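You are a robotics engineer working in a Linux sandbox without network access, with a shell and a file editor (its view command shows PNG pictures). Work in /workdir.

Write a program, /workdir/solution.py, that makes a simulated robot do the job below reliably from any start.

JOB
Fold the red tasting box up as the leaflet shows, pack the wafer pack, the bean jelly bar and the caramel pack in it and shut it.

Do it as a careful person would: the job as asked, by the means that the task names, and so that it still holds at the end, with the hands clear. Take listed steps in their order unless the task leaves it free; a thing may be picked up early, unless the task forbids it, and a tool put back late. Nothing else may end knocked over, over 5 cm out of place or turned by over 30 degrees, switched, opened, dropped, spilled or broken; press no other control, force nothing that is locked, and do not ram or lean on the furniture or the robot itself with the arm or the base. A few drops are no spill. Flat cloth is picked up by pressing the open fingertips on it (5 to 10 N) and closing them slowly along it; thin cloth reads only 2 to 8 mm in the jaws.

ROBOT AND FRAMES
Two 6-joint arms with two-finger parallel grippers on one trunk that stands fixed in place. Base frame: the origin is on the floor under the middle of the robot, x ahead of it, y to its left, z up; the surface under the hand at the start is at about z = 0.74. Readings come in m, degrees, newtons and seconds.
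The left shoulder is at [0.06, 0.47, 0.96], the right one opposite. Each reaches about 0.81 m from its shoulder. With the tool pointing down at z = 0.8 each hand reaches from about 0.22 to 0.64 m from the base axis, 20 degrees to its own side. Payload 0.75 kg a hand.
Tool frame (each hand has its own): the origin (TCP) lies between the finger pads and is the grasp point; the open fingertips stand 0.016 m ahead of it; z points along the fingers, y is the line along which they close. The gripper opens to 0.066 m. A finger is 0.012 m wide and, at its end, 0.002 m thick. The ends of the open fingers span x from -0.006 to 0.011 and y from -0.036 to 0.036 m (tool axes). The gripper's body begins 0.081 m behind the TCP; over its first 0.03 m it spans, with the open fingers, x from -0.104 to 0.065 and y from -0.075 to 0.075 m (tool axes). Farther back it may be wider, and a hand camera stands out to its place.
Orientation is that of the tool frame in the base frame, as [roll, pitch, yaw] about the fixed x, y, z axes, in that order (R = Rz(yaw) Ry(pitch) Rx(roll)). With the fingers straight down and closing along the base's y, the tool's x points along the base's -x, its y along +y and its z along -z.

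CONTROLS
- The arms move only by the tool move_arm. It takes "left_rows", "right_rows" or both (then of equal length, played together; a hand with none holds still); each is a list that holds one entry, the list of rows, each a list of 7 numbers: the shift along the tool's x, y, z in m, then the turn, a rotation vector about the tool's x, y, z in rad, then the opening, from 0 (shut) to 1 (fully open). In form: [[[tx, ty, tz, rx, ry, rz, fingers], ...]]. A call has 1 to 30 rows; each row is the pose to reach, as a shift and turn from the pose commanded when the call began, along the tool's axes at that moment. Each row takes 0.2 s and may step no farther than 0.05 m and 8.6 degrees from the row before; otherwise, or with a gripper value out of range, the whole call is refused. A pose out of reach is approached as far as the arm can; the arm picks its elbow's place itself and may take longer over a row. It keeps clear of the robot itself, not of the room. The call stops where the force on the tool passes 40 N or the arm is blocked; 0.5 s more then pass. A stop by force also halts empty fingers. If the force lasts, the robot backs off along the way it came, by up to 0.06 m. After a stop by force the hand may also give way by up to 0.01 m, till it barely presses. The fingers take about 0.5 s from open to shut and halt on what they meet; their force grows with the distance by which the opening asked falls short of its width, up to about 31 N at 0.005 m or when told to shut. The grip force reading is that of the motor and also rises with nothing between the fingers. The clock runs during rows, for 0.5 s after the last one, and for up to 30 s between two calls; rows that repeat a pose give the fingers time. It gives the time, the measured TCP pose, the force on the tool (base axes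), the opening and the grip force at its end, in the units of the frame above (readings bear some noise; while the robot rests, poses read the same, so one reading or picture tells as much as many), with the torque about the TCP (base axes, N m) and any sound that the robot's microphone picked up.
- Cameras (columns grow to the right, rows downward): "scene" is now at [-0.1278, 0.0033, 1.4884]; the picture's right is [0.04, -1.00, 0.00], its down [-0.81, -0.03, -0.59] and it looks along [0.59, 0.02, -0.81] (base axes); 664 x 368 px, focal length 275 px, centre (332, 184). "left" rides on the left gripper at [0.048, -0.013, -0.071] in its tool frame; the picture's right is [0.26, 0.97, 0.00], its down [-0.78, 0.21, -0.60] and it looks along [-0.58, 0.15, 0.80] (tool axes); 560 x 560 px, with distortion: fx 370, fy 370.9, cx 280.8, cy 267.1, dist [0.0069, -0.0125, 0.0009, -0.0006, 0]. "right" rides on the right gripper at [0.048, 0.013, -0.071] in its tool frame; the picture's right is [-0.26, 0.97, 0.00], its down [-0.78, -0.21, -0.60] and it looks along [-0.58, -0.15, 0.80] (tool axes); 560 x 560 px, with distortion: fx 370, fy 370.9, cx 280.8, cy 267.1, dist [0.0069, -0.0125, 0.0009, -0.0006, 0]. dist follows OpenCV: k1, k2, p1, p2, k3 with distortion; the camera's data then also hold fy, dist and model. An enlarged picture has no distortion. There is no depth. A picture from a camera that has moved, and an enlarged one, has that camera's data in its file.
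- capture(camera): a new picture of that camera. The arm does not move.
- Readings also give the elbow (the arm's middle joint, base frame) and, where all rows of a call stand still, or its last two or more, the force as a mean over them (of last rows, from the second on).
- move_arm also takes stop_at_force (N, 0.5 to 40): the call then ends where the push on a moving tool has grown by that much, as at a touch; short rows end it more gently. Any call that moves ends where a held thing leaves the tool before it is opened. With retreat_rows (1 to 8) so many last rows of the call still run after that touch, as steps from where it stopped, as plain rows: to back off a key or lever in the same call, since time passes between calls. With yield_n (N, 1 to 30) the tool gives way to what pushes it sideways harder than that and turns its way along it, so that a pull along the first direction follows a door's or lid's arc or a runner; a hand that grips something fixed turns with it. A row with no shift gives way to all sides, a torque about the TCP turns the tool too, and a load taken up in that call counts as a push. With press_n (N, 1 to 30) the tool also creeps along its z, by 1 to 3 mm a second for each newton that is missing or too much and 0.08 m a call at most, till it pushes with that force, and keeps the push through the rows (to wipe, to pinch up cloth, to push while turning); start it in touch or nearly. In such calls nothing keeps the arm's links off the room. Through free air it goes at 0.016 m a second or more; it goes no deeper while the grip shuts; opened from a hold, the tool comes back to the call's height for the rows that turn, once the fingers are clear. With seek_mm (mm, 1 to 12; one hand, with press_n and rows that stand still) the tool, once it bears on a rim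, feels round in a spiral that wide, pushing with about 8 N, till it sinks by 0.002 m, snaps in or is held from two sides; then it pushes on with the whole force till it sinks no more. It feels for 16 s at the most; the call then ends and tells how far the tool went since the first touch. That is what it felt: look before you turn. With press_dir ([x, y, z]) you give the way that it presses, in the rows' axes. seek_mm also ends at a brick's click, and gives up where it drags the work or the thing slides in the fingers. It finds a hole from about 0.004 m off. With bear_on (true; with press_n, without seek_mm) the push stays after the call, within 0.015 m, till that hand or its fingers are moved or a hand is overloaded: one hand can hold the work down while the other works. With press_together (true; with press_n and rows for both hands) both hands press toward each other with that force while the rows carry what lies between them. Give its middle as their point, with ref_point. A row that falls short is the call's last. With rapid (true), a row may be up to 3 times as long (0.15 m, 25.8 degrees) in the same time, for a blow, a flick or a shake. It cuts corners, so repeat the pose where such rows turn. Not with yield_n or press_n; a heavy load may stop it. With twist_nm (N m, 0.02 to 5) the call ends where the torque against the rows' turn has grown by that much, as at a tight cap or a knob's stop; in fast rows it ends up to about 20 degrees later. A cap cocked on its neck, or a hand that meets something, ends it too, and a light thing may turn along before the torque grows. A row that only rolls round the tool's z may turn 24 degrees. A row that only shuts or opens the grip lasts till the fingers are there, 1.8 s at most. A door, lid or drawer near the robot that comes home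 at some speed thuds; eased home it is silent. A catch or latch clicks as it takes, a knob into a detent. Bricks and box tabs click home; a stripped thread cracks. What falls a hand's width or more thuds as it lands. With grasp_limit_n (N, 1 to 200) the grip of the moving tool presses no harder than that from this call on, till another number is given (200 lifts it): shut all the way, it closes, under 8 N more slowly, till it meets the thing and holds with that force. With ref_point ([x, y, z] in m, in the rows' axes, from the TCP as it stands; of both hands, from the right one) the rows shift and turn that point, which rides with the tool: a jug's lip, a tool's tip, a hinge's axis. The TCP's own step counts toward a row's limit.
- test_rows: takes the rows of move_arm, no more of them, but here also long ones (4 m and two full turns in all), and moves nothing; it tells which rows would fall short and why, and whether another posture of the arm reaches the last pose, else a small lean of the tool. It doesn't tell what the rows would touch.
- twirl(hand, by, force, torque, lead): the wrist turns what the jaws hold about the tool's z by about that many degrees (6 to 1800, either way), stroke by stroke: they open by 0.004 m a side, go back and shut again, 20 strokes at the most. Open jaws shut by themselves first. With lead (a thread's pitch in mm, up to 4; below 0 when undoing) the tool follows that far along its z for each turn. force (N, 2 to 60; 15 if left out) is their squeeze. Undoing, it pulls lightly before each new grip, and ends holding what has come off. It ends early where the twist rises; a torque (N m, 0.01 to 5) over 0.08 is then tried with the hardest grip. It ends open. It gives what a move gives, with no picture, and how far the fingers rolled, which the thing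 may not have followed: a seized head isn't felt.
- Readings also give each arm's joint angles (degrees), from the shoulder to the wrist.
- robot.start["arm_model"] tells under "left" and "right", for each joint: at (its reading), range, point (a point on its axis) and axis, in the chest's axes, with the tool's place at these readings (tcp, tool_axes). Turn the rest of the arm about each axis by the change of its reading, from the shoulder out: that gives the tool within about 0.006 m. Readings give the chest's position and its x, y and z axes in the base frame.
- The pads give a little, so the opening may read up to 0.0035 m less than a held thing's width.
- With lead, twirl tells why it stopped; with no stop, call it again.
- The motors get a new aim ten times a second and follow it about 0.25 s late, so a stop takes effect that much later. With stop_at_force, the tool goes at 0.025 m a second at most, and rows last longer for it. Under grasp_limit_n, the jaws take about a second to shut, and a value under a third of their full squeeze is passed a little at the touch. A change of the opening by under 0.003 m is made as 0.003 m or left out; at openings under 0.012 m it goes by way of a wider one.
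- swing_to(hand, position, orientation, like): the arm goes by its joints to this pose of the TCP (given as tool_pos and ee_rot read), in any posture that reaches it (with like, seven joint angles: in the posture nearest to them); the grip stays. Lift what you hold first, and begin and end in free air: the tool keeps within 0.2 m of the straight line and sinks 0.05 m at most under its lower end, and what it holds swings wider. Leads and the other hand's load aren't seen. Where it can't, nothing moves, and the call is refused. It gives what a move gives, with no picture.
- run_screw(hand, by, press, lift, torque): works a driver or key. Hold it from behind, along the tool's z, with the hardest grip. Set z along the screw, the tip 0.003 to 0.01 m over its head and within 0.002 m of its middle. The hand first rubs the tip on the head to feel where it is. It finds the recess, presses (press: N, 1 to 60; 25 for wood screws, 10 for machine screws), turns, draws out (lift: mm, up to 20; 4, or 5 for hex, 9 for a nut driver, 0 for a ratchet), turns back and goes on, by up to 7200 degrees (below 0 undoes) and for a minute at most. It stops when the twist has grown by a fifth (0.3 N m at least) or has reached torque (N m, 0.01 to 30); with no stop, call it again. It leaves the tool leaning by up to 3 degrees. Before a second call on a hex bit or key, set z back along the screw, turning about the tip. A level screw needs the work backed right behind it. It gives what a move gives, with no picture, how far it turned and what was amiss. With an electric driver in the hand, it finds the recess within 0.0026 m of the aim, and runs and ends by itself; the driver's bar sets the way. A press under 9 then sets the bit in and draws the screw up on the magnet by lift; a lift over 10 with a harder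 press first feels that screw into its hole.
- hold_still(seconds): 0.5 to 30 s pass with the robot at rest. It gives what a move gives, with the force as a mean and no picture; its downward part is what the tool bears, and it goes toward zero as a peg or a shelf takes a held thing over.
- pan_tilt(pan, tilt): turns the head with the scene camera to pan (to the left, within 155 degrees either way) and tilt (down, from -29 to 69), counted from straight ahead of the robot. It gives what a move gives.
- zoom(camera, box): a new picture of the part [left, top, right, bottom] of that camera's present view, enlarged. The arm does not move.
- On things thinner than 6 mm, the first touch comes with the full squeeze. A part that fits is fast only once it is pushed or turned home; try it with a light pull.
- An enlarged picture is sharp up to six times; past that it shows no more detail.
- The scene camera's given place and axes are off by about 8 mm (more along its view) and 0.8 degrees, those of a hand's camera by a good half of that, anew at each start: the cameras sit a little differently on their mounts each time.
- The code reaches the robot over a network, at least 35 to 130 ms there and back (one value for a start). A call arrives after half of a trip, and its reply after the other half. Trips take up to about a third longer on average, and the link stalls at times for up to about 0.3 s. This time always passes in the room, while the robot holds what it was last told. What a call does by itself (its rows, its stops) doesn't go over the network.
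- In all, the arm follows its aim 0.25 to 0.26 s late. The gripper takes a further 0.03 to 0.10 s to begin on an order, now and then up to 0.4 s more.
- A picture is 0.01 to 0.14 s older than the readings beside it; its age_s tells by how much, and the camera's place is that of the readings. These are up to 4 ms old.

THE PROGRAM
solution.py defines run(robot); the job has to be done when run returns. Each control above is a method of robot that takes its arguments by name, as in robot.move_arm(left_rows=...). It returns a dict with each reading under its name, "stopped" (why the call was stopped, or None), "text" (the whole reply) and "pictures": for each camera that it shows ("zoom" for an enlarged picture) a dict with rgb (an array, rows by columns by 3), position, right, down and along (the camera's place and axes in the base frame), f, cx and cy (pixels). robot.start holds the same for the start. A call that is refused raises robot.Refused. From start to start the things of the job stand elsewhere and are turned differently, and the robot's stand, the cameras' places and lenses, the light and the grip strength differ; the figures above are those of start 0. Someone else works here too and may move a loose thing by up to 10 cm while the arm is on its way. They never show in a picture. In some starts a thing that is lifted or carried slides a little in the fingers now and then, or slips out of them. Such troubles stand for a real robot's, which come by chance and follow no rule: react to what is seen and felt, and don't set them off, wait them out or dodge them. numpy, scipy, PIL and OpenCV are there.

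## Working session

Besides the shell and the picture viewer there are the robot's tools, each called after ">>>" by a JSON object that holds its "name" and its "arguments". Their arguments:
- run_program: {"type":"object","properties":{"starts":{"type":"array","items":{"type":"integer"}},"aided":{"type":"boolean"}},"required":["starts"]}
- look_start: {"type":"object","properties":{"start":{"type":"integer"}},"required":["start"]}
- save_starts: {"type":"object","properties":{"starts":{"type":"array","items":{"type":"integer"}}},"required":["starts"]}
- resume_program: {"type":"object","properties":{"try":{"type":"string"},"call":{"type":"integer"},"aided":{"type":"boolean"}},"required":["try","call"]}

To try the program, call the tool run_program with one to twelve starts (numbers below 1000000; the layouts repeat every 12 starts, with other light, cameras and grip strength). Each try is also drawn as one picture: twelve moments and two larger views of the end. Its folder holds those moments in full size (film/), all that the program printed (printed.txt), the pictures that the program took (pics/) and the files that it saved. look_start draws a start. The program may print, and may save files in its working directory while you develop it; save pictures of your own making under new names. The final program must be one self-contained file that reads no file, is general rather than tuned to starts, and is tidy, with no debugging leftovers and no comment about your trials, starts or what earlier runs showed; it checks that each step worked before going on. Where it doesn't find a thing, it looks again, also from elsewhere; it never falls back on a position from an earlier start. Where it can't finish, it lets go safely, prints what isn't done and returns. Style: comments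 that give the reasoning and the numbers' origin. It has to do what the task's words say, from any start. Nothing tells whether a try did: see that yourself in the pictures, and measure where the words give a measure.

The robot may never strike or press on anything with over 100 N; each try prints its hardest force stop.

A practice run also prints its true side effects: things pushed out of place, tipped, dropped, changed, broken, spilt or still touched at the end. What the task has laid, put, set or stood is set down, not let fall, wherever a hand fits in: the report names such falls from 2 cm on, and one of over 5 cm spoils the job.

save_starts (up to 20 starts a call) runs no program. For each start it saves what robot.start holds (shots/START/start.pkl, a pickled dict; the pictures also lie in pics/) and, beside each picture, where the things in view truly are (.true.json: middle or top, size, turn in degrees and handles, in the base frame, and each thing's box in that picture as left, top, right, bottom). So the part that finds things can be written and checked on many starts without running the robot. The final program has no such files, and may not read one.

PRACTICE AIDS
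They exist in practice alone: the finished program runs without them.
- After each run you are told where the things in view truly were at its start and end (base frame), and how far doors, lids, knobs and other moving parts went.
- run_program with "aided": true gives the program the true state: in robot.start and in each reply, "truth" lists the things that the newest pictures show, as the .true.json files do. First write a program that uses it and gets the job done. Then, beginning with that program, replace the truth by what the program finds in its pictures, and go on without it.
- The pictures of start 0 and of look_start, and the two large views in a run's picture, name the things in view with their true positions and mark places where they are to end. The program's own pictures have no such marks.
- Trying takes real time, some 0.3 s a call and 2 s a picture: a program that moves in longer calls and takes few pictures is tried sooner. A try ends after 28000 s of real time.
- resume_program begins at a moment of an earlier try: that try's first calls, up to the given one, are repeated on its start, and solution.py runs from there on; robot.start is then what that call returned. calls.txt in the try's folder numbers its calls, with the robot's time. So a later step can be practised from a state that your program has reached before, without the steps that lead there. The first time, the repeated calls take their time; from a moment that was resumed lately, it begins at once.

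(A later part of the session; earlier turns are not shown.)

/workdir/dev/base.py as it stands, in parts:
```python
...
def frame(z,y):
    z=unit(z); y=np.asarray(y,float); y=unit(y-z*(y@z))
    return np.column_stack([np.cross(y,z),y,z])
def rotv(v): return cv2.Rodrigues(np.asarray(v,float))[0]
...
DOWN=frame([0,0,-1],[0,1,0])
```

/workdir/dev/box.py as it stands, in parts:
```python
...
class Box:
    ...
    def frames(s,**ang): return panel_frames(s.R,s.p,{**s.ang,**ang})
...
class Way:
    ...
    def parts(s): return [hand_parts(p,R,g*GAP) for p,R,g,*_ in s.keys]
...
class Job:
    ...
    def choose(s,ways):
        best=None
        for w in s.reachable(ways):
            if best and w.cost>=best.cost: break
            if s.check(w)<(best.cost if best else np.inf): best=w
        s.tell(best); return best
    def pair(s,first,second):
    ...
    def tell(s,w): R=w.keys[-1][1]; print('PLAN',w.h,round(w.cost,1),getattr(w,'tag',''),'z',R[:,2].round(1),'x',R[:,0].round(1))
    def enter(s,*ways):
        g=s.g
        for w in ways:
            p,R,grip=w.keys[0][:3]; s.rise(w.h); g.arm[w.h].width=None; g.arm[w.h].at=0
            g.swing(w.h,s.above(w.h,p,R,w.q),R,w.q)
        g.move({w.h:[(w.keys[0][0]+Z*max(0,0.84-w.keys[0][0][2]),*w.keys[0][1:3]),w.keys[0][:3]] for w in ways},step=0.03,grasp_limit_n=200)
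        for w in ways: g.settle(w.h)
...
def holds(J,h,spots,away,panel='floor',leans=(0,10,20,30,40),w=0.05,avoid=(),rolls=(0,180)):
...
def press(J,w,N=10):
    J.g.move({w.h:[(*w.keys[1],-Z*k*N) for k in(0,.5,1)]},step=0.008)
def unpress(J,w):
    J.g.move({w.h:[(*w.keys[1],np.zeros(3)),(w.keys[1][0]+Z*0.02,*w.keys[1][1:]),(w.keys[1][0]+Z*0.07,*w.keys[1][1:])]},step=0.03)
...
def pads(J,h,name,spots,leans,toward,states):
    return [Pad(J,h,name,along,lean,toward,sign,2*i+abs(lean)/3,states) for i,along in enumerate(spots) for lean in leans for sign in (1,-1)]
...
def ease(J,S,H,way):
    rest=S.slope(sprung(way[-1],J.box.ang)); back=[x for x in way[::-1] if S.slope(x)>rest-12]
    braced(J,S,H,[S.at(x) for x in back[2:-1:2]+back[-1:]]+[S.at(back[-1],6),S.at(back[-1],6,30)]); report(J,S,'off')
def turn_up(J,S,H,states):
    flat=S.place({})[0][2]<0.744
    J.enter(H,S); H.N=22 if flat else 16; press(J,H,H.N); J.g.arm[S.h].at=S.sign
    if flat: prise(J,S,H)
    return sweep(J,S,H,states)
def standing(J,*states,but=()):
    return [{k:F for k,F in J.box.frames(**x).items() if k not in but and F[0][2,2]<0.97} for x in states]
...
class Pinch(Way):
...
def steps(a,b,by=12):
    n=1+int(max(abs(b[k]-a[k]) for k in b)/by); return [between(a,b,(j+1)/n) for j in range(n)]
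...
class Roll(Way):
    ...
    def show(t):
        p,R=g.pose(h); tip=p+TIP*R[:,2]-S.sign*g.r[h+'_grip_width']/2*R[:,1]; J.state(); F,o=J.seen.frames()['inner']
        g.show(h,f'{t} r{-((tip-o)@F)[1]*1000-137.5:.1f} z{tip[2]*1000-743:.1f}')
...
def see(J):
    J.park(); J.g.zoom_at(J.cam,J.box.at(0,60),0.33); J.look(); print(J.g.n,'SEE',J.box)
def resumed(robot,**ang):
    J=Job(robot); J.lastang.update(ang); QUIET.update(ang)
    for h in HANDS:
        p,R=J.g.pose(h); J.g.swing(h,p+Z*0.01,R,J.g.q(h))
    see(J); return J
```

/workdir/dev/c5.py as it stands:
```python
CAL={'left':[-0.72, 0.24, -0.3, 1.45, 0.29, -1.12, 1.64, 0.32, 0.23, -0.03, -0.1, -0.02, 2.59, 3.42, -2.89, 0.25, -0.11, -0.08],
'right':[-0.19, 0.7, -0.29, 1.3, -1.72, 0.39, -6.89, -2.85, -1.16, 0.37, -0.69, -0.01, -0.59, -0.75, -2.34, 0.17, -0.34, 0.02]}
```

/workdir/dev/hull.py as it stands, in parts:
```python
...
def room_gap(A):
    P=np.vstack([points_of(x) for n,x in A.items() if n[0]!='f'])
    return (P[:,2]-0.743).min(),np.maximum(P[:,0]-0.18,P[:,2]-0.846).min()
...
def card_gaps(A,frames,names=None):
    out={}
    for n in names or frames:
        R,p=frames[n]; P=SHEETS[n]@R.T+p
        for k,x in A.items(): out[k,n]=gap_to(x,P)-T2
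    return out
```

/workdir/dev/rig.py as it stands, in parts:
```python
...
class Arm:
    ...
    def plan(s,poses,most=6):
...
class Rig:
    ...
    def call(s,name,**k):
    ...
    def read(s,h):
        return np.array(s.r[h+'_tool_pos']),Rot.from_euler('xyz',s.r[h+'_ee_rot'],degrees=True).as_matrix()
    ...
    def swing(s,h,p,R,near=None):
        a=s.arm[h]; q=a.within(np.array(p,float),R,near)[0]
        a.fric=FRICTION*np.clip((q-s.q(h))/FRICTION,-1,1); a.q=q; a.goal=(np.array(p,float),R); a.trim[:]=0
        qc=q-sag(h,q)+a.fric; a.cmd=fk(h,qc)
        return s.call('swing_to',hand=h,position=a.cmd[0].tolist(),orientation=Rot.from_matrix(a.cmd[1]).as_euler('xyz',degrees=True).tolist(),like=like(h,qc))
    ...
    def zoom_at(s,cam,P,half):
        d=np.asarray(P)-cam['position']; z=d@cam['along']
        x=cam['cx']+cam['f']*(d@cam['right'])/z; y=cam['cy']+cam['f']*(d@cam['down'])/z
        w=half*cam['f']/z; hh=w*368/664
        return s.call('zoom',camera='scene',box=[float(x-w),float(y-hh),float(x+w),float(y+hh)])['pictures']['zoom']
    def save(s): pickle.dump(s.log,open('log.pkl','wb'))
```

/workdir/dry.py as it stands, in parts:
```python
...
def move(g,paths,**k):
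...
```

View /workdir/pics/leaf.png

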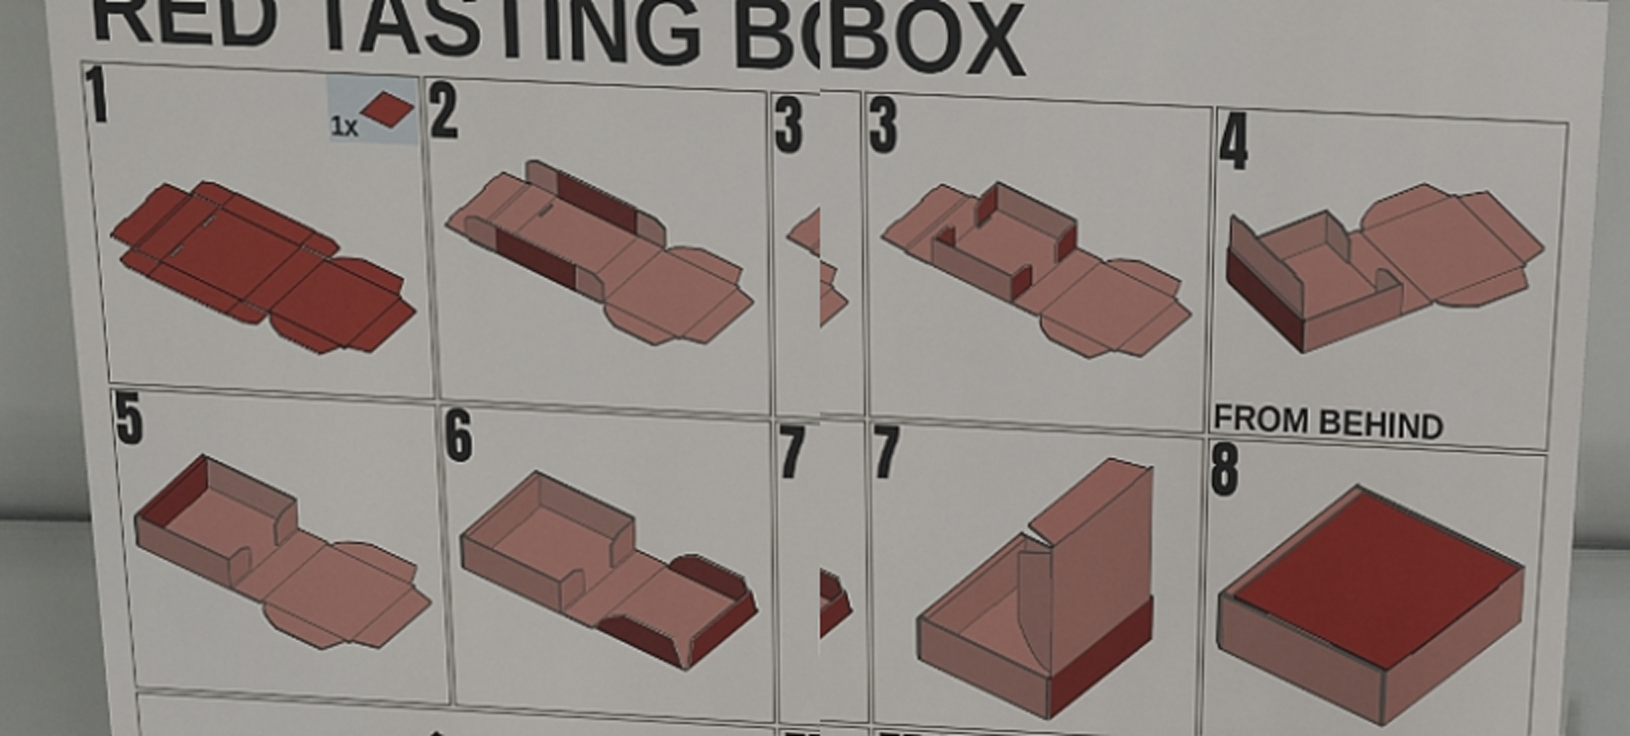

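View /workdir/runs/042_start5/film.png

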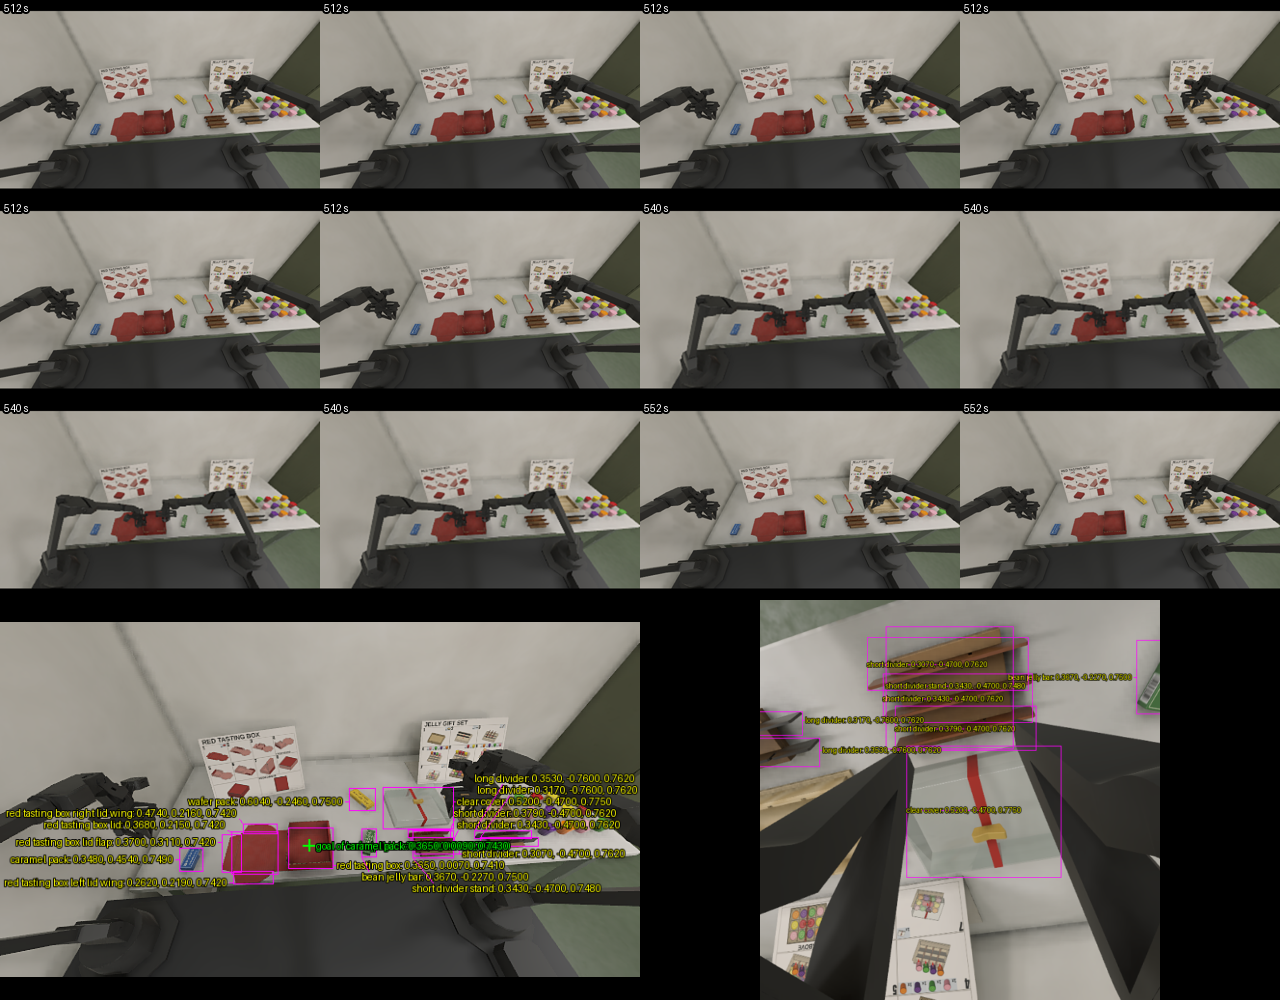

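```bash
cd /workdir && cat > dev/lid.py <<'EOF'
import copy
def tilted(b,deg,**ang):
    t=copy.deepcopy(b); c=b.at(0,-82,-1.5); T=rotv(b.R[:,0]*np.radians(deg)); t.R=T@b.R; t.p=c+T@(b.p-c); t.ang.update(ang); return t
class Tip(Way):
    def __init__(s,J,sign,u=0):
        s.box=J.box; s.sign=sign; s.u=u
        Way.__init__(s,'right',[s.at(0,0.04,0.04),s.at(0,0.04),s.at(20),s.at(45)],tag=(sign,))
    def at(s,deg,w=0.0,back=0.0):
        b=tilted(s.box,deg); up=b.R[:,2]
        return b.at(s.u,-78,32)+back*up,frame(-up,s.sign*b.R[:,1]),w/GAP
def clear(w,name,boxes):
    out=9
    for A,b in zip(w.parts(),boxes):
        F=b.frames(); G=card_gaps(A,{k:F[k] for k in('lid','flap','near_w','far_w') if k!=name}); k=min(G,key=G.get)
        if G[k]<out: out=G[k]; who=k
    return round(out*1000),who
def wing_ways(J,name,top,leans):
    s=1 if name=='far_w' else -1; states=[{name:x} for x in(J.box.ang[name],45,90,top)]
    return [Pinch(J,'left',name,(s*116,262-8),(-s*np.sin(t),-np.cos(t)),sign,0,states,w=0.06,back=0.04) for t in np.radians(leans) for sign in(1,-1)]
EOF
cat > dev/e9.py <<'EOF'
def run(robot):
    import sys
    J=Job(robot); flat=Box(); flat.p=np.array([.365,.008,.7415]); flat.ang.update(near=89,far=89,near_b=83,near_f=90,far_b=85,far_f=90,front=90,rim=81,inner=98)
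    J.box=flat
    for sg in(1,-1):
        w=Tip(J,sg); r=J.g.arm['right'].plan(w.keys); print('tip',sg,r and round(r[0]),[np.round(room_gap(A),3) for A in w.parts()][-1],file=sys.stderr)
    for deg in (30,45):
      J.box=tilted(flat,deg,back=-5,lid=-3)
      for name in('near_w','far_w'):
        for top in (140,):
          for w in wing_ways(J,name,top,(0,15,30,45,60)):
            r=J.g.arm['left'].plan(w.keys)
            bs=[tilted(J.box,0,**x) for x in [w.states[0]]+w.states]
            print(deg,name,top,np.round(w.into[:2],2),w.sign,r and round(r[0]),clear(w,name,bs),np.round(np.min([room_gap(A) for A in w.parts()],0),3),file=sys.stderr)
EOF
./mk box.py lid.py c5.py e9.py && python3 dry.py 5
```

```text
tight {}
dry oktip 1 3 [0.021 0.122]
tip -1 None [0.021 0.067]
30 near_w 140 [ 0. -1.] 1 3 (-13, ('f+', 'flap')) [0.104 0.033]
30 near_w 140 [ 0. -1.] -1 4 (-13, ('f-', 'flap')) [0.1  0.03]
30 near_w 140 [ 0.26 -0.97] 1 6 (-9, ('f+', 'flap')) [0.1   0.017]
30 near_w 140 [ 0.26 -0.97] -1 6 (-9, ('f-', 'flap')) [0.1   0.017]
30 near_w 140 [ 0.5  -0.87] 1 28 (-13, ('rail', 'flap')) [0.096 0.002]
30 near_w 140 [ 0.5  -0.87] -1 45 (-13, ('rail', 'flap')) [0.096 0.002]
30 near_w 140 [ 0.71 -0.71] 1 38 (-10, ('rail', 'flap')) [ 0.09  -0.008]
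30 near_w 140 [ 0.71 -0.71] -1 None (-10, ('rail', 'flap')) [ 0.09  -0.008]
30 near_w 140 [ 0.87 -0.5 ] 1 4 (-4, ('rail', 'flap')) [ 0.083 -0.017]
30 near_w 140 [ 0.87 -0.5 ] -1 None (-4, ('rail', 'flap')) [ 0.083 -0.017]
30 far_w 140 [-0. -1.] 1 4 (-13, ('f+', 'flap')) [0.1   0.183]
30 far_w 140 [-0. -1.] -1 5 (-13, ('f-', 'flap')) [0.104 0.148]
30 far_w 140 [-0.26 -0.97] 1 5 (-9, ('f+', 'flap')) [0.1   0.163]
30 far_w 140 [-0.26 -0.97] -1 5 (-9, ('f-', 'flap')) [0.1   0.142]
30 far_w 140 [-0.5  -0.87] 1 5 (-13, ('rail', 'flap')) [0.096 0.147]
30 far_w 140 [-0.5  -0.87] -1 25 (-13, ('rail', 'flap')) [0.096 0.133]
30 far_w 140 [-0.71 -0.71] 1 55 (-10, ('rail', 'flap')) [0.09  0.133]
30 far_w 140 [-0.71 -0.71] -1 None (-10, ('rail', 'flap')) [0.09  0.124]
30 far_w 140 [-0.87 -0.5 ] 1 None (-4, ('rail', 'flap')) [0.083 0.124]
30 far_w 140 [-0.87 -0.5 ] -1 None (-4, ('rail', 'flap')) [0.083 0.118]
45 near_w 140 [ 0. -1.] 1 5 (-13, ('f+', 'flap')) [0.202 0.099]
45 near_w 140 [ 0. -1.] -1 4 (-13, ('f-', 'flap')) [0.202 0.099]
45 near_w 140 [ 0.26 -0.97] 1 8 (-9, ('f+', 'flap')) [0.197 0.094]
45 near_w 140 [ 0.26 -0.97] -1 8 (-9, ('f-', 'flap')) [0.197 0.094]
45 near_w 140 [ 0.5  -0.87] 1 None (-13, ('rail', 'flap')) [0.19  0.087]
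45 near_w 140 [ 0.5  -0.87] -1 None (-13, ('rail', 'flap')) [0.19  0.087]
45 near_w 140 [ 0.71 -0.71] 1 3 (-10, ('rail', 'flap')) [0.18  0.077]
45 near_w 140 [ 0.71 -0.71] -1 None (-10, ('rail', 'flap')) [0.18  0.077]
45 near_w 140 [ 0.87 -0.5 ] 1 3 (-4, ('rail', 'flap')) [0.165 0.062]
45 near_w 140 [ 0.87 -0.5 ] -1 None (-4, ('rail', 'flap')) [0.169 0.066]
45 far_w 140 [-0. -1.] 1 5 (-13, ('f+', 'flap')) [0.202 0.183]
45 far_w 140 [-0. -1.] -1 4 (-13, ('f-', 'flap')) [0.202 0.184]
45 far_w 140 [-0.26 -0.97] 1 6 (-9, ('f+', 'flap')) [0.197 0.166]
45 far_w 140 [-0.26 -0.97] -1 4 (-9, ('f-', 'flap')) [0.197 0.166]
45 far_w 140 [-0.5  -0.87] 1 None (-13, ('rail', 'flap')) [0.19  0.156]
45 far_w 140 [-0.5  -0.87] -1 3 (-13, ('rail', 'flap')) [0.19  0.156]
45 far_w 140 [-0.71 -0.71] 1 None (-10, ('rail', 'flap')) [0.18  0.146]
45 far_w 140 [-0.71 -0.71] -1 48 (-10, ('rail', 'flap')) [0.18  0.146]
45 far_w 140 [-0.87 -0.5 ] 1 None (-4, ('rail', 'flap')) [0.169 0.14 ]
45 far_w 140 [-0.87 -0.5 ] -1 None (-4, ('rail', 'flap')) [0.165 0.14 ]
```

```bash
cd /workdir && cat >> dev/lid.py <<'EOF'
def pinch_lid_parts(J,deg=35,top=128):
    g=J.g; flat=J.box; T=J.choose([Tip(J,sg) for sg in(1,-1)]); J.enter(T); h='left'
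    g.move({'right':[T.keys[1]]}); g.move({'right':[T.at(0)]},grasp_limit_n=200); g.arm['right'].width=0.13; g.show('right','grip')
    g.move({'right':[(*T.at(x),-3*Z) for x in np.linspace(0,deg,8)[1:]]}); g.show('right','tilt')
    g.zoom_at(J.cam,flat.at(0,60,60),0.33); print([ (t['name'],t['centre'],t.get('tilt'),t.get('now')) for t in g.last['truth'] if t['name'] in('red tasting box','red tasting box lid','red tasting box back wall','red tasting box lid flap')])
    J.box=tilted(flat,deg,back=-5,lid=-3)
    for name in('near_w','far_w'):
        S=J.choose(wing_ways(J,name,top,(15,))); J.enter(S); st=S.states
        g.move({h:[S.keys[1]]}); g.show(h,'in'); g.move({h:[S.at(st[0])]},grasp_limit_n=200); g.arm[h].width=0.05; g.show(h,'shut')
        for a,c in zip(st,st[1:]): g.move({h:[S.at(x) for x in steps(a,c)]},turn=8); g.show(h,c)
        g.call('hold_still',seconds=5); end={name:0.6*(top-12)}
        g.move({h:[S.at(x) for x in steps(st[-1],end)]},turn=8); g.arm[h].width=None
        g.move({h:[S.at(end,0.035),S.at(end,0.035,0.04),S.at(end,0.035,0.09)]}); g.show(h,'off'); flat.ang.update(end); J.box.ang.update(end)
    def flap(sign,d,x,w=0.0,back=0.0):
        k=min(1,d/8); R,p=tilted(flat,d,back=-5*k,lid=-3*k,flap=x).frames()['flap']; z=-R[:,1]
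        return p+R@[0,0.318,0]-back*z,frame(z,sign*R[:,2]),w/GAP
    path=[(deg,0),(20,30),(8,60),(0,90),(0,top)]
    S=J.choose([Way(h,[flap(sg,deg,0,0.06,0.04),flap(sg,deg,0,0.06)]+[flap(sg,*x) for x in path],sign=sg) for sg in(1,-1)]); J.enter(S)
    g.move({h:[S.keys[1]]}); g.move({h:[S.keys[2]]},grasp_limit_n=200); g.arm[h].width=0.05; g.show(h,'shut')
    for a,c in zip(np.array(path),np.array(path[1:])):
        xs=np.linspace(a,c,5)[1:]; g.move({h:[flap(S.sign,*x) for x in xs],'right':[T.at(x[0]) for x in xs]},turn=8); g.show(h,c)
    g.call('hold_still',seconds=5); rest=0.6*(top-12)
    g.move({h:[flap(S.sign,0,x) for x in np.linspace(top,rest,6)[1:]]},turn=8); g.arm[h].width=None
    g.move({h:[flap(S.sign,0,rest,0.035),flap(S.sign,0,rest,0.035,0.04)]}); g.show(h,'off'); flat.ang['flap']=rest; J.box=flat
    g.arm['right'].width=None; g.move({'right':[(*T.at(0),0*Z),T.at(0,0.04),T.at(0,0.04,0.04)]})
EOF
cat > dev/e8.py <<'EOF'
def run(robot):
    J=resumed(robot,near=89,far=89,near_b=83,near_f=90,far_b=85,far_f=90,front=90,rim=81,inner=98); g=J.g
    try:
        pinch_lid_parts(J); see(J)
    finally: g.save()
EOF
./mk box.py lid.py c5.py e8.py && python3 dry.py 5 042 32
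```

```text
PLAN right 2.8 (1,) z [ 0.   0.7 -0.7] x [-1.  0. -0.]
PLAN left 4.3 ((-116, 254), (np.float64(0.25881904510252074), np.float64(-0.9659258262890683)), 1) z [-0.2 -0.8 -0.6] x [-0.6  0.6 -0.6]
PLAN left 4.5 ((116, 254), (np.float64(-0.25881904510252074), np.float64(-0.9659258262890683)), -1) z [ 0.1 -0.8 -0.6] x [ 0.6  0.6 -0.6]
PLAN left 2.7  z [ 0.   0.6 -0.8] x [-1.  0.  0.]
tight {}
left min [ -46.  -28.   82.  -75.  -59. -103.] max [  6.  40. 167. 122.  86. 154.]
right min [  6. -21.  74.  -2.  30. -14.] max [ 53.  44. 125.  62.  78.  53.]
dry ok
```

>>> {"name": "run_program", "arguments": {"starts": []}}

```text
refused: 1 to 12 whole numbers below 1000000
```

>>> {"name": "resume_program", "arguments": {"try": "042_start5", "call": 299, "aided": true}}

```text
start 5: the program crashed; ended at 587 s after 23 calls; force stops 0; side effects: taster front is still touched; taster inner is still touched; picture: runs/045_start5/film.png
truly, at the start (base frame, m): red tasting box middle [0.399, 0.015, 0.741], turned -6.0 degrees; wafer pack middle [0.604, -0.246, 0.75], turned 32.0 degrees; red tasting box inside top [0.399, 0.017, 0.743], turned -6.0 degrees; bean jelly bar middle [0.367, -0.227, 0.75], turned -24.0 degrees; caramel pack middle [0.348, 0.454, 0.749], turned -6.0 degrees; red tasting box inner wall middle [0.383, -0.146, 0.741], turned to 0.0 degrees (shut 90.0, open 0.0); red tasting box wall top middle [0.385, -0.118, 0.741], turned to -0.0 degrees (shut 90.0, open 0.0); red tasting box front wall middle [0.388, -0.091, 0.741], turned to -0.0 degrees (shut 90.0, open 0.0); red tasting box left front ear middle [0.273, -0.08, 0.741], turned to -0.0 degrees (shut 90.0, open 0.0); red tasting box right front ear middle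 [0.504, -0.104, 0.741], turned to -0.0 degrees (shut 90.0, open 0.0); red tasting box left back ear middle [0.295, 0.132, 0.741], turned to 0.0 degrees (shut 90.0, open 0.0); red tasting box back wall middle [0.41, 0.121, 0.741], turned to -0.0 degrees (shut 90.0, open 0.0); red tasting box left lid wing middle [0.316, 0.235, 0.741], turned to 0.0 degrees (shut 90.0, open 0.0); red tasting box lid middle [0.421, 0.221, 0.741], turned to 0.0 degrees (shut 90.0, open 0.0); red tasting box left side middle [0.284, 0.027, 0.741], turned to 0.0 degrees (shut 90.0, open 0.0); red tasting box right side middle [0.515, 0.003, 0.741], turned to 0.0 degrees (shut 90.0, open 0.0)
truly, at the end (base frame, m): red tasting box middle [0.365, -0.009, 0.787], turned 0.0 degrees; wafer pack middle [0.604, -0.246, 0.75], turned 32.0 degrees; red tasting box inside top [0.365, -0.009, 0.789], turned 0.0 degrees; bean jelly bar middle [0.367, -0.227, 0.75], turned -24.0 degrees; caramel pack middle [0.348, 0.454, 0.749], turned -6.0 degrees; red tasting box inner wall middle [0.364, -0.086, 0.766], turned to 98.9 degrees (shut 90.0, open 0.0); red tasting box front wall middle [0.364, -0.091, 0.761], turned to 89.6 degrees (shut 90.0, open 0.0); red tasting box wall top middle [0.364, -0.102, 0.784], turned to 81.6 degrees (shut 90.0, open 0.0); red tasting box left side middle [0.273, -0.023, 0.807], turned to 88.8 degrees (shut 90.0, open 0.0); red tasting box right side middle [0.457, -0.024, 0.807], turned to 88.8 degrees (shut 90.0, open 0.0); red tasting box lid flap middle [0.366, 0.253, 0.94], turned to -1.4 degrees (shut 90.0, open 0.0); red tasting box left lid wing middle [0.272, 0.163, 0.912], turned to 69.0 degrees (shut 90.0, open 0.0); red tasting box right back ear middle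 [0.43, 0.043, 0.853], turned to 84.8 degrees (shut 90.0, open 0.0); red tasting box left back ear middle [0.3, 0.044, 0.854], turned to 82.9 degrees (shut 90.0, open 0.0); red tasting box lid middle [0.366, 0.168, 0.894], turned to -2.7 degrees (shut 90.0, open 0.0); red tasting box back wall middle [0.365, 0.079, 0.846], turned to -3.3 degrees (shut 90.0, open 0.0)
truly, parts that move: red tasting box inner wall turns from 90 (shut) to 0 (open) degrees: 0 at the start, 0 to 99 on the way, 98.9 at the end; red tasting box wall top turns from 90 (shut) to 0 (open) degrees: -0 at the start, -0 to 81.6 on the way, 81.6 at the end; red tasting box front wall turns from 90 (shut) to 0 (open) degrees: -0 at the start, -0 to 89.8 on the way, 89.6 at the end; red tasting box left front ear turns from 90 (shut) to 0 (open) degrees: -0 at the start, -0 to -0 on the way, -0 at the end; red tasting box right front ear turns from 90 (shut) to 0 (open) degrees: -0 at the start, -0 to -0 on the way, -0 at the end; red tasting box left back ear turns from 90 (shut) to 0 (open) degrees: 0 at the start, 0 to 82.9 on the way, 82.9 at the end; red tasting box back wall turns from 90 (shut) to 0 (open) degrees: -0 at the start, -4.6 to 0.1 on the way, -3.3 at the end; red tasting box left lid wing turns from 90 (shut) to 0 (open) degrees: 0 at the start, 0 to 126.4 on the way, 69 at the end
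1 1 6 w 8.3 33.2 365,9,-0.8 
11 tilt r e -0.3 -1.0 0.5 r 0 0 -1 F 2 4 2 w 8.3 33.2 366,-25,0.3 back=-2
[('red tasting box', [0.365, -0.009, 0.787], 34, None), ('red tasting box back wall', [0.366, 0.08, 0.845], None, -1.9), ('red tasting box lid flap', [0.367, 0.249, 0.948], None, 0.1), ('red tasting box lid', [0.366, 0.166, 0.898], None, -0.8)]
PLAN left 4.3 ((-116, 254), (np.float64(0.25881904510252074), np.float64(-0.9659258262890683)), 1) z [-0.2 -0.8 -0.6] x [-0.6  0.6 -0.6]
15 in l e -0.7 1.2 1.3 r 0 0 0 F -5 4 2 w 60.2 0.1 366,-25,0.1 back=-2
16 shut l e -0.6 0.1 0.9 r 0 0 0 F -3 4 3 w 1.8 33.2 366,-25,0.0 back=-4 lid=-3
17 {'near_w': 45} l e -0.5 0.0 3.1 r -1 0 1 F -4 -1 -3 w 1.9 32.8 365,-25,-0.2 back=-3 lid=-4 near_w=42
18 {'near_w': 90} l e -0.1 0.2 0.8 r 0 0 1 F -6 3 1 w 1.9 32.9 366,-25,0.2 back=-5 lid=-2 near_w=88
19 {'near_w': 128} l e 0.8 0.1 0.9 r 0 0 1 F -8 3 0 w 1.9 33.0 366,-25,0.2 back=-4 lid=-2 near_w=126 flap=-10
22 off l e 0.1 -0.7 2.7 r 0 0 0 F 0 0 -6 w 34.8 0.1 365,-25,0.0 back=-3 lid=-3 near_w=69
PLAN left 4.5 ((116, 254), (np.float64(-0.25881904510252074), np.float64(-0.9659258262890683)), -1) z [ 0.1 -0.8 -0.6] x [ 0.6  0.6 -0.6]
Traceback (most recent call last):
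  File "solution.py", line 581, in run
    pinch_lid_parts(J); see(J)
    ~~~~~~~~~~~~~~~^^^
  File "solution.py", line 558, in pinch_lid_parts
    S=J.choose(wing_ways(J,name,top,(15,))); J.enter(S); st=S.states
                                             ~~~~~~~^^^
  File "solution.py", line 344, in enter
    g.swing(w.h,s.above(w.h,p,R,w.q),R,w.q)
    ~~~~~~~^^^^^^^^^^^^^^^^^^^^^^^^^^^^^^^^
  File "solution.py", line 199, in swing
    return s.call('swing_to',hand=h,position=a.cmd[0].tolist(),orientation=Rot.from_matrix(a.cmd[1]).as_euler('xyz',degrees=True).tolist(),like=like(h,qc))
           ~~~~~~^^^^^^^^^^^^^^^^^^^^^^^^^^^^^^^^^^^^^^^^^^^^^^^^^^^^^^^^^^^^^^^^^^^^^^^^^^^^^^^^^^^^^^^^^^^^^^^^^^^^^^^^^^^^^^^^^^^^^^^^^^^^^^^^^^^^^^^^^^
  File "solution.py", line 180, in call
    r=getattr(s.robot,name)(**k); s.n+=1
Refused: it found no way there; nothing moved
```

```bash
cd /workdir
python3 - <<'EOF'
s=open('dev/lid.py').read()
s=s.replace("flat.ang.update(end); J.box.ang.update(end)","flat.ang.update(end); J.box.ang.update(end); g.swing(h,[0.33,0.47,1.05],DOWN)")
s=s.replace("back=-5,lid=-3","back=-2,lid=-1").replace("back=-5*k,lid=-3*k","back=-2*k,lid=-1*k")
open('dev/lid.py','w').write(s)
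EOF
./mk box.py lid.py c5.py e8.py && python3 dry.py 5 042 32
```

```text
PLAN right 2.8 (1,) z [ 0.   0.7 -0.7] x [-1.  0. -0.]
PLAN left 4.6 ((-116, 254), (np.float64(0.25881904510252074), np.float64(-0.9659258262890683)), -1) z [-0.2 -0.7 -0.7] x [ 0.6 -0.6  0.5]
PLAN left 4.1 ((116, 254), (np.float64(-0.25881904510252074), np.float64(-0.9659258262890683)), -1) z [ 0.2 -0.7 -0.7] x [ 0.6  0.6 -0.5]
PLAN left 2.6  z [ 0.   0.6 -0.8] x [-1.  0.  0.]
tight {}
left min [ -46.  -33.   80. -114.   27. -114.] max [  2.  40. 163.  25.  87. 143.]
right min [  6. -21.  74.  -2.  30. -14.] max [ 53.  44. 125.  62.  78.  53.]
dry ok
```

>>> {"name": "resume_program", "arguments": {"try": "042_start5", "call": 299, "aided": true}}

```text
start 5: the program ran to its end; ended at 640 s after 51 calls; force stops 0; side effects: none; picture: runs/046_start5/film.png
truly, at the start (base frame, m): red tasting box middle [0.399, 0.015, 0.741], turned -6.0 degrees; wafer pack middle [0.604, -0.246, 0.75], turned 32.0 degrees; red tasting box inside top [0.399, 0.017, 0.743], turned -6.0 degrees; bean jelly bar middle [0.367, -0.227, 0.75], turned -24.0 degrees; caramel pack middle [0.348, 0.454, 0.749], turned -6.0 degrees; red tasting box inner wall middle [0.383, -0.146, 0.741], turned to 0.0 degrees (shut 90.0, open 0.0); red tasting box wall top middle [0.385, -0.118, 0.741], turned to -0.0 degrees (shut 90.0, open 0.0); red tasting box front wall middle [0.388, -0.091, 0.741], turned to -0.0 degrees (shut 90.0, open 0.0); red tasting box left front ear middle [0.273, -0.08, 0.741], turned to -0.0 degrees (shut 90.0, open 0.0); red tasting box right front ear middle [0.504, -0.104, 0.741], turned to -0.0 degrees (shut 90.0, open 0.0); red tasting box left back ear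 middle [0.295, 0.132, 0.741], turned to 0.0 degrees (shut 90.0, open 0.0); red tasting box back wall middle [0.41, 0.121, 0.741], turned to -0.0 degrees (shut 90.0, open 0.0); red tasting box left lid wing middle [0.316, 0.235, 0.741], turned to 0.0 degrees (shut 90.0, open 0.0); red tasting box lid middle [0.421, 0.221, 0.741], turned to 0.0 degrees (shut 90.0, open 0.0); red tasting box left side middle [0.284, 0.027, 0.741], turned to 0.0 degrees (shut 90.0, open 0.0); red tasting box right side middle [0.515, 0.003, 0.741], turned to 0.0 degrees (shut 90.0, open 0.0)
truly, at the end (base frame, m): red tasting box middle [0.368, 0.007, 0.741], turned -1.0 degrees; wafer pack middle [0.604, -0.246, 0.75], turned 32.0 degrees; red tasting box inside top [0.368, 0.009, 0.743], turned -1.0 degrees; bean jelly bar middle [0.367, -0.227, 0.75], turned -24.0 degrees; caramel pack middle [0.348, 0.454, 0.749], turned -6.0 degrees; short divider middle [0.307, -0.47, 0.762], turned -90.0 degrees; short divider middle [0.343, -0.47, 0.762], turned -90.0 degrees; short divider middle [0.379, -0.47, 0.762], turned -90.0 degrees; short divider stand middle [0.343, -0.47, 0.748], turned -90.0 degrees; red tasting box lid flap middle [0.371, 0.298, 0.76], turned to 69.4 degrees (shut 90.0, open 0.0); clear cover middle [0.52, -0.47, 0.775], turned -90.0 degrees; red tasting box left lid wing middle [0.276, 0.219, 0.759], turned to 68.7 degrees (shut 90.0, open 0.0); red tasting box lid middle [0.37, 0.215, 0.741], turned to -0.0 degrees (shut 90.0, open 0.0); red tasting box right lid wing middle [0.463, 0.217, 0.759], turned to 70.2 degrees (shut 90.0, open 0.0); long divider middle [0.317, -0.76, 0.762], turned -90.0 degrees; long divider middle [0.353, -0.76, 0.762], turned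 -90.0 degrees
truly, parts that move: red tasting box inner wall turns from 90 (shut) to 0 (open) degrees: 0 at the start, 0 to 99 on the way, 97.7 at the end; red tasting box wall top turns from 90 (shut) to 0 (open) degrees: -0 at the start, -0 to 81.9 on the way, 81.3 at the end; red tasting box front wall turns from 90 (shut) to 0 (open) degrees: -0 at the start, -0 to 89.8 on the way, 89.5 at the end; red tasting box left front ear turns from 90 (shut) to 0 (open) degrees: -0 at the start, -0 to -0 on the way, -0 at the end; red tasting box right front ear turns from 90 (shut) to 0 (open) degrees: -0 at the start, -0 to -0 on the way, -0 at the end; red tasting box left back ear turns from 90 (shut) to 0 (open) degrees: 0 at the start, 0 to 82.9 on the way, 82.9 at the end; red tasting box back wall turns from 90 (shut) to 0 (open) degrees: -0 at the start, -2.2 to 0.1 on the way, 0 at the end; red tasting box left lid wing turns from 90 (shut) to 0 (open) degrees: 0 at the start, -0.2 to 126.2 on the way, 68.7 at the end
SEE 365,8,-0.7 
PLAN right 2.8 (1,) z [ 0.   0.7 -0.7] x [-1.  0. -0.]
10 grip r e -1.3 1.3 0.4 r 0 0 0 F 1 1 6 w 8.3 33.2 365,9,-0.8 
11 tilt r e -0.3 -1.0 0.5 r 0 0 -1 F 2 4 2 w 8.3 33.2 366,-25,0.3 back=-2
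[('red tasting box', [0.365, -0.009, 0.787], 34, None), ('red tasting box back wall', [0.366, 0.08, 0.845], None, -1.9), ('red tasting box lid flap', [0.367, 0.249, 0.948], None, 0.1), ('red tasting box lid', [0.366, 0.166, 0.898], None, -0.8)]
PLAN left 4.6 ((-116, 254), (np.float64(0.25881904510252074), np.float64(-0.9659258262890683)), -1) z [-0.2 -0.7 -0.7] x [ 0.6 -0.6  0.5]
15 in l e -0.6 1.4 1.9 r 0 0 0 F -4 4 1 w 60.2 0.1 366,-25,0.1 back=-2
16 shut l e 0.2 0.1 2.1 r 0 0 0 F -5 0 1 w 1.8 33.2 366,-26,0.1 
17 {'near_w': 45} l e -0.5 0.9 -0.1 r 0 0 1 F -4 5 0 w 1.9 32.8 366,-26,0.1 back=-2 near_w=43
18 {'near_w': 90} l e -0.9 0.3 0.6 r 0 0 1 F -6 1 -2 w 1.9 32.8 366,-26,0.1 back=-2 near_w=88
19 {'near_w': 128} l e -0.4 0.8 0.8 r 0 0 1 F -8 4 0 w 1.9 33.0 366,-26,0.1 back=-2 near_w=126 flap=-8
22 off l e -0.8 0.5 1.8 r 0 0 1 F 0 0 -5 w 34.8 0.1 365,-26,0.2 near_w=69
PLAN left 4.1 ((116, 254), (np.float64(-0.25881904510252074), np.float64(-0.9659258262890683)), -1) z [ 0.2 -0.7 -0.7] x [ 0.6  0.6 -0.5]
26 in l e -0.1 1.3 -0.7 r 0 0 0 F 2 0 3 w 59.8 0.1 365,-26,-0.8 near_w=69
27 shut l e 0.5 0.9 -1.2 r 0 0 0 F -6 1 3 w 1.9 32.7 365,-26,-0.8 back=-2 near_w=69
28 {'far_w': 45} l e 0.9 0.5 -0.6 r 0 0 -1 F 12 -4 -2 w 1.9 33.1 365,-26,-0.9 back=-2 far_w=43 near_w=69
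29 {'far_w': 90} l e 0.2 -0.2 0.1 r 0 0 -1 F 11 -4 -2 w 1.9 32.8 365,-26,-0.9 back=-2 far_w=89 near_w=69
30 {'far_w': 128} l e -0.1 -0.2 0.3 r 0 0 0 F 10 -3 -2 w 1.9 32.7 365,-27,-0.7 back=-2 far_w=127 near_w=69 flap=-10
33 off l e 0.8 1.9 -0.2 r 0 0 0 F 1 -1 -4 w 34.8 0.3 365,-27,-0.9 back=-2 far_w=70 near_w=69
PLAN left 2.6  z [ 0.   0.6 -0.8] x [-1.  0.  0.]
38 shut l e 0.0 0.4 1.9 r 0 0 0 F -1 2 5 w 1.8 33.1 365,-29,-0.5 back=-2 far_w=70 near_w=69
39 [20 30] l e 1.1 0.5 3.2 r 0 0 0 F 2 1 4 w 1.9 33.1 367,-7,-0.4 back=-2 lid=2 far_w=70 near_w=69 flap=26
40 [ 8 60] l e 2.0 -0.1 2.9 r 0 0 0 F -6 2 2 w 1.9 32.7 368,3,-0.5 back=-2 lid=2 far_w=70 near_w=69 flap=57
41 [ 0 90] l e 2.3 -1.2 4.0 r 1 0 0 F -8 4 8 w 1.9 33.1 368,6,-0.5 back=-2 far_w=70 near_w=69 flap=88
42 [  0 128] l e 2.7 -3.2 4.0 r 1 -1 0 F -5 4 4 w 1.8 33.3 368,6,-0.6 far_w=70 near_w=69 flap=126
45 off l e 0.1 0.7 1.0 r 0 0 0 F 6 -2 -5 w 34.8 0.0 367,7,-0.7 far_w=70 near_w=69 flap=69
51 SEE 367,8,-0.7 far_w=70 near_w=69 flap=69
```

```bash
cd /workdir
tail -3 runs/046_start5/calls.txt
cat >> dev/lid.py <<'EOF'
def overbend(J,name,top,dwell=10):
    b=J.box; U,V=b.R[:,0],b.R[:,1]; states=[{name:x} for x in(100,130,top)]; avoid=standing(J,{})
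    s={'near_w':-1,'far_w':1,'flap':0}[name]
    ways=pads(J,'left',name,(225,245) if s else (0,),(0,8) if s else (0,),V if s else U,states)
    S,H,_=J.pair(ways,holds(J,'right',[(0,40),(0,20),(0,0)],-V,avoid=avoid)); J.tell(S); J.tell(H)
    way=turn_up(J,S,H,states); J.g.call('hold_still',seconds=dwell); J.g.show(S.h,'dwell')
    ease(J,S,H,way); unpress(J,H)
def raise_back(J):
    g=J.g; h='left'; states=[{'near_w':90,'back':x} for x in(0,45,90)]
    ways=[Pinch(J,h,'near_w',(-120,210),(np.cos(t),-np.sin(t)),sign,abs(t-0.7)*10,states,w=0.04,back=0.04) for t in np.radians((30,40,50)) for sign in(1,-1)]
    S,H,_=J.pair(ways,holds(J,'right',[(0,-40),(0,-55)],-J.box.R[:,1],leans=(0,10,20),avoid=standing(J,{}))); J.tell(S); J.tell(H)
    J.enter(H,S); press(J,H,10)
    g.move({h:[S.keys[1]]}); g.move({h:[S.at(states[0])]},grasp_limit_n=200); g.arm[h].width=0.05; g.show(h,'shut')
    for a,c in zip(states,states[1:]): g.move({h:[S.at(x) for x in steps(a,c,6)]},turn=8); g.show(h,c)
    g.call('hold_still',seconds=10); end={'near_w':90,'back':50}
    g.move({h:[S.at(x) for x in steps(states[-1],end,6)]},turn=8); g.arm[h].width=None
    g.move({h:[S.at(end,0.035),S.at(end,0.035,0.05)]}); g.show(h,'off'); unpress(J,H)
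EOF
cat > dev/e8.py <<'EOF'
def run(robot):
    J=resumed(robot,near=89,far=89,near_b=83,near_f=90,far_b=85,far_f=90,front=90,rim=81,inner=98); g=J.g
    try:
        for name,top in (('near_w',155),('far_w',155),('flap',170)):
            overbend(J,name,top); J.box.ang[name]=92
        see(J)
        if DRY: J.box.ang.update(near_w=92,far_w=92,flap=100)
        raise_back(J); see(J)
    finally: g.save()
EOF
./mk box.py lid.py c5.py e8.py && python3 dry.py 5 046 51
```

```text
348 638.6 s move_arm
349 640.3 s swing_to
350 640.4 s zoom
PLAN gap 22 5
PLAN left 3.1 (225, 0) z [ 0.1 -0.  -1. ] x [-0. -1.  0.]
PLAN right 1.9 (0, 40, 10, 180) z [ 0.   0.2 -1. ] x [-0.  -1.  -0.2]
PLAN gap 22 4
PLAN left 2.5 (225, 0) z [-0.1  0.  -1. ] x [-0. -1.  0.]
PLAN right 1.9 (0, 40, 10, 180) z [ 0.   0.2 -1. ] x [-0.  -1.  -0.2]
PLAN gap 40 3
PLAN left 0.7 (0, 0) z [-0.  -0.1 -1. ] x [-1.  0.  0.]
PLAN right 1.9 (0, 40, 10, 180) z [ 0.   0.2 -1. ] x [-0.  -1.  -0.2]
PLAN gap 7 68
PLAN left 19.5 ((-120, 210), (np.float64(0.6427876096865394), np.float64(-0.766044443118978)), 1) z [ 0.   0.6 -0.8] x [0.  0.8 0.6]
PLAN right 9.9 (0, -40, 10, 0) z [ 0.   0.2 -1. ] x [0.  1.  0.2]
tight {}
left min [ -67.  -23.   40. -106.   26. -146.] max [  1.  57. 151.  15. 118. 169.]
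right min [  6. -21.  43.  -2.  51. -35.] max [ 58.  62. 125.   7.  78. 139.]
dry ok
```

```bash
cd /workdir && sed -i "s/\[(0,-40),(0,-55)\],-J.box.R\[:,1\],leans=(0,10,20)/[(0,-40),(35,-40)],-J.box.R[:,1],w=0.02,leans=(0,10,20)/" dev/lid.py && ./mk box.py lid.py c5.py e8.py && python3 dry.py 5 046 51 | tail -7
```

```text
PLAN gap 11 42
PLAN left 19.5 ((-120, 210), (np.float64(0.6427876096865394), np.float64(-0.766044443118978)), 1) z [ 0.   0.6 -0.8] x [0.  0.8 0.6]
PLAN right 2.8 (35, -40, 0, 180) z [ 0.  0. -1.] x [-0. -1.  0.]
tight {}
left min [ -67.  -23.   40. -106.   26. -146.] max [  1.  57. 151.  15. 118. 169.]
right min [  6. -21.  43.  -2.  65. -38.] max [ 58.  62. 125.   5.  79.   5.]
dry ok
```

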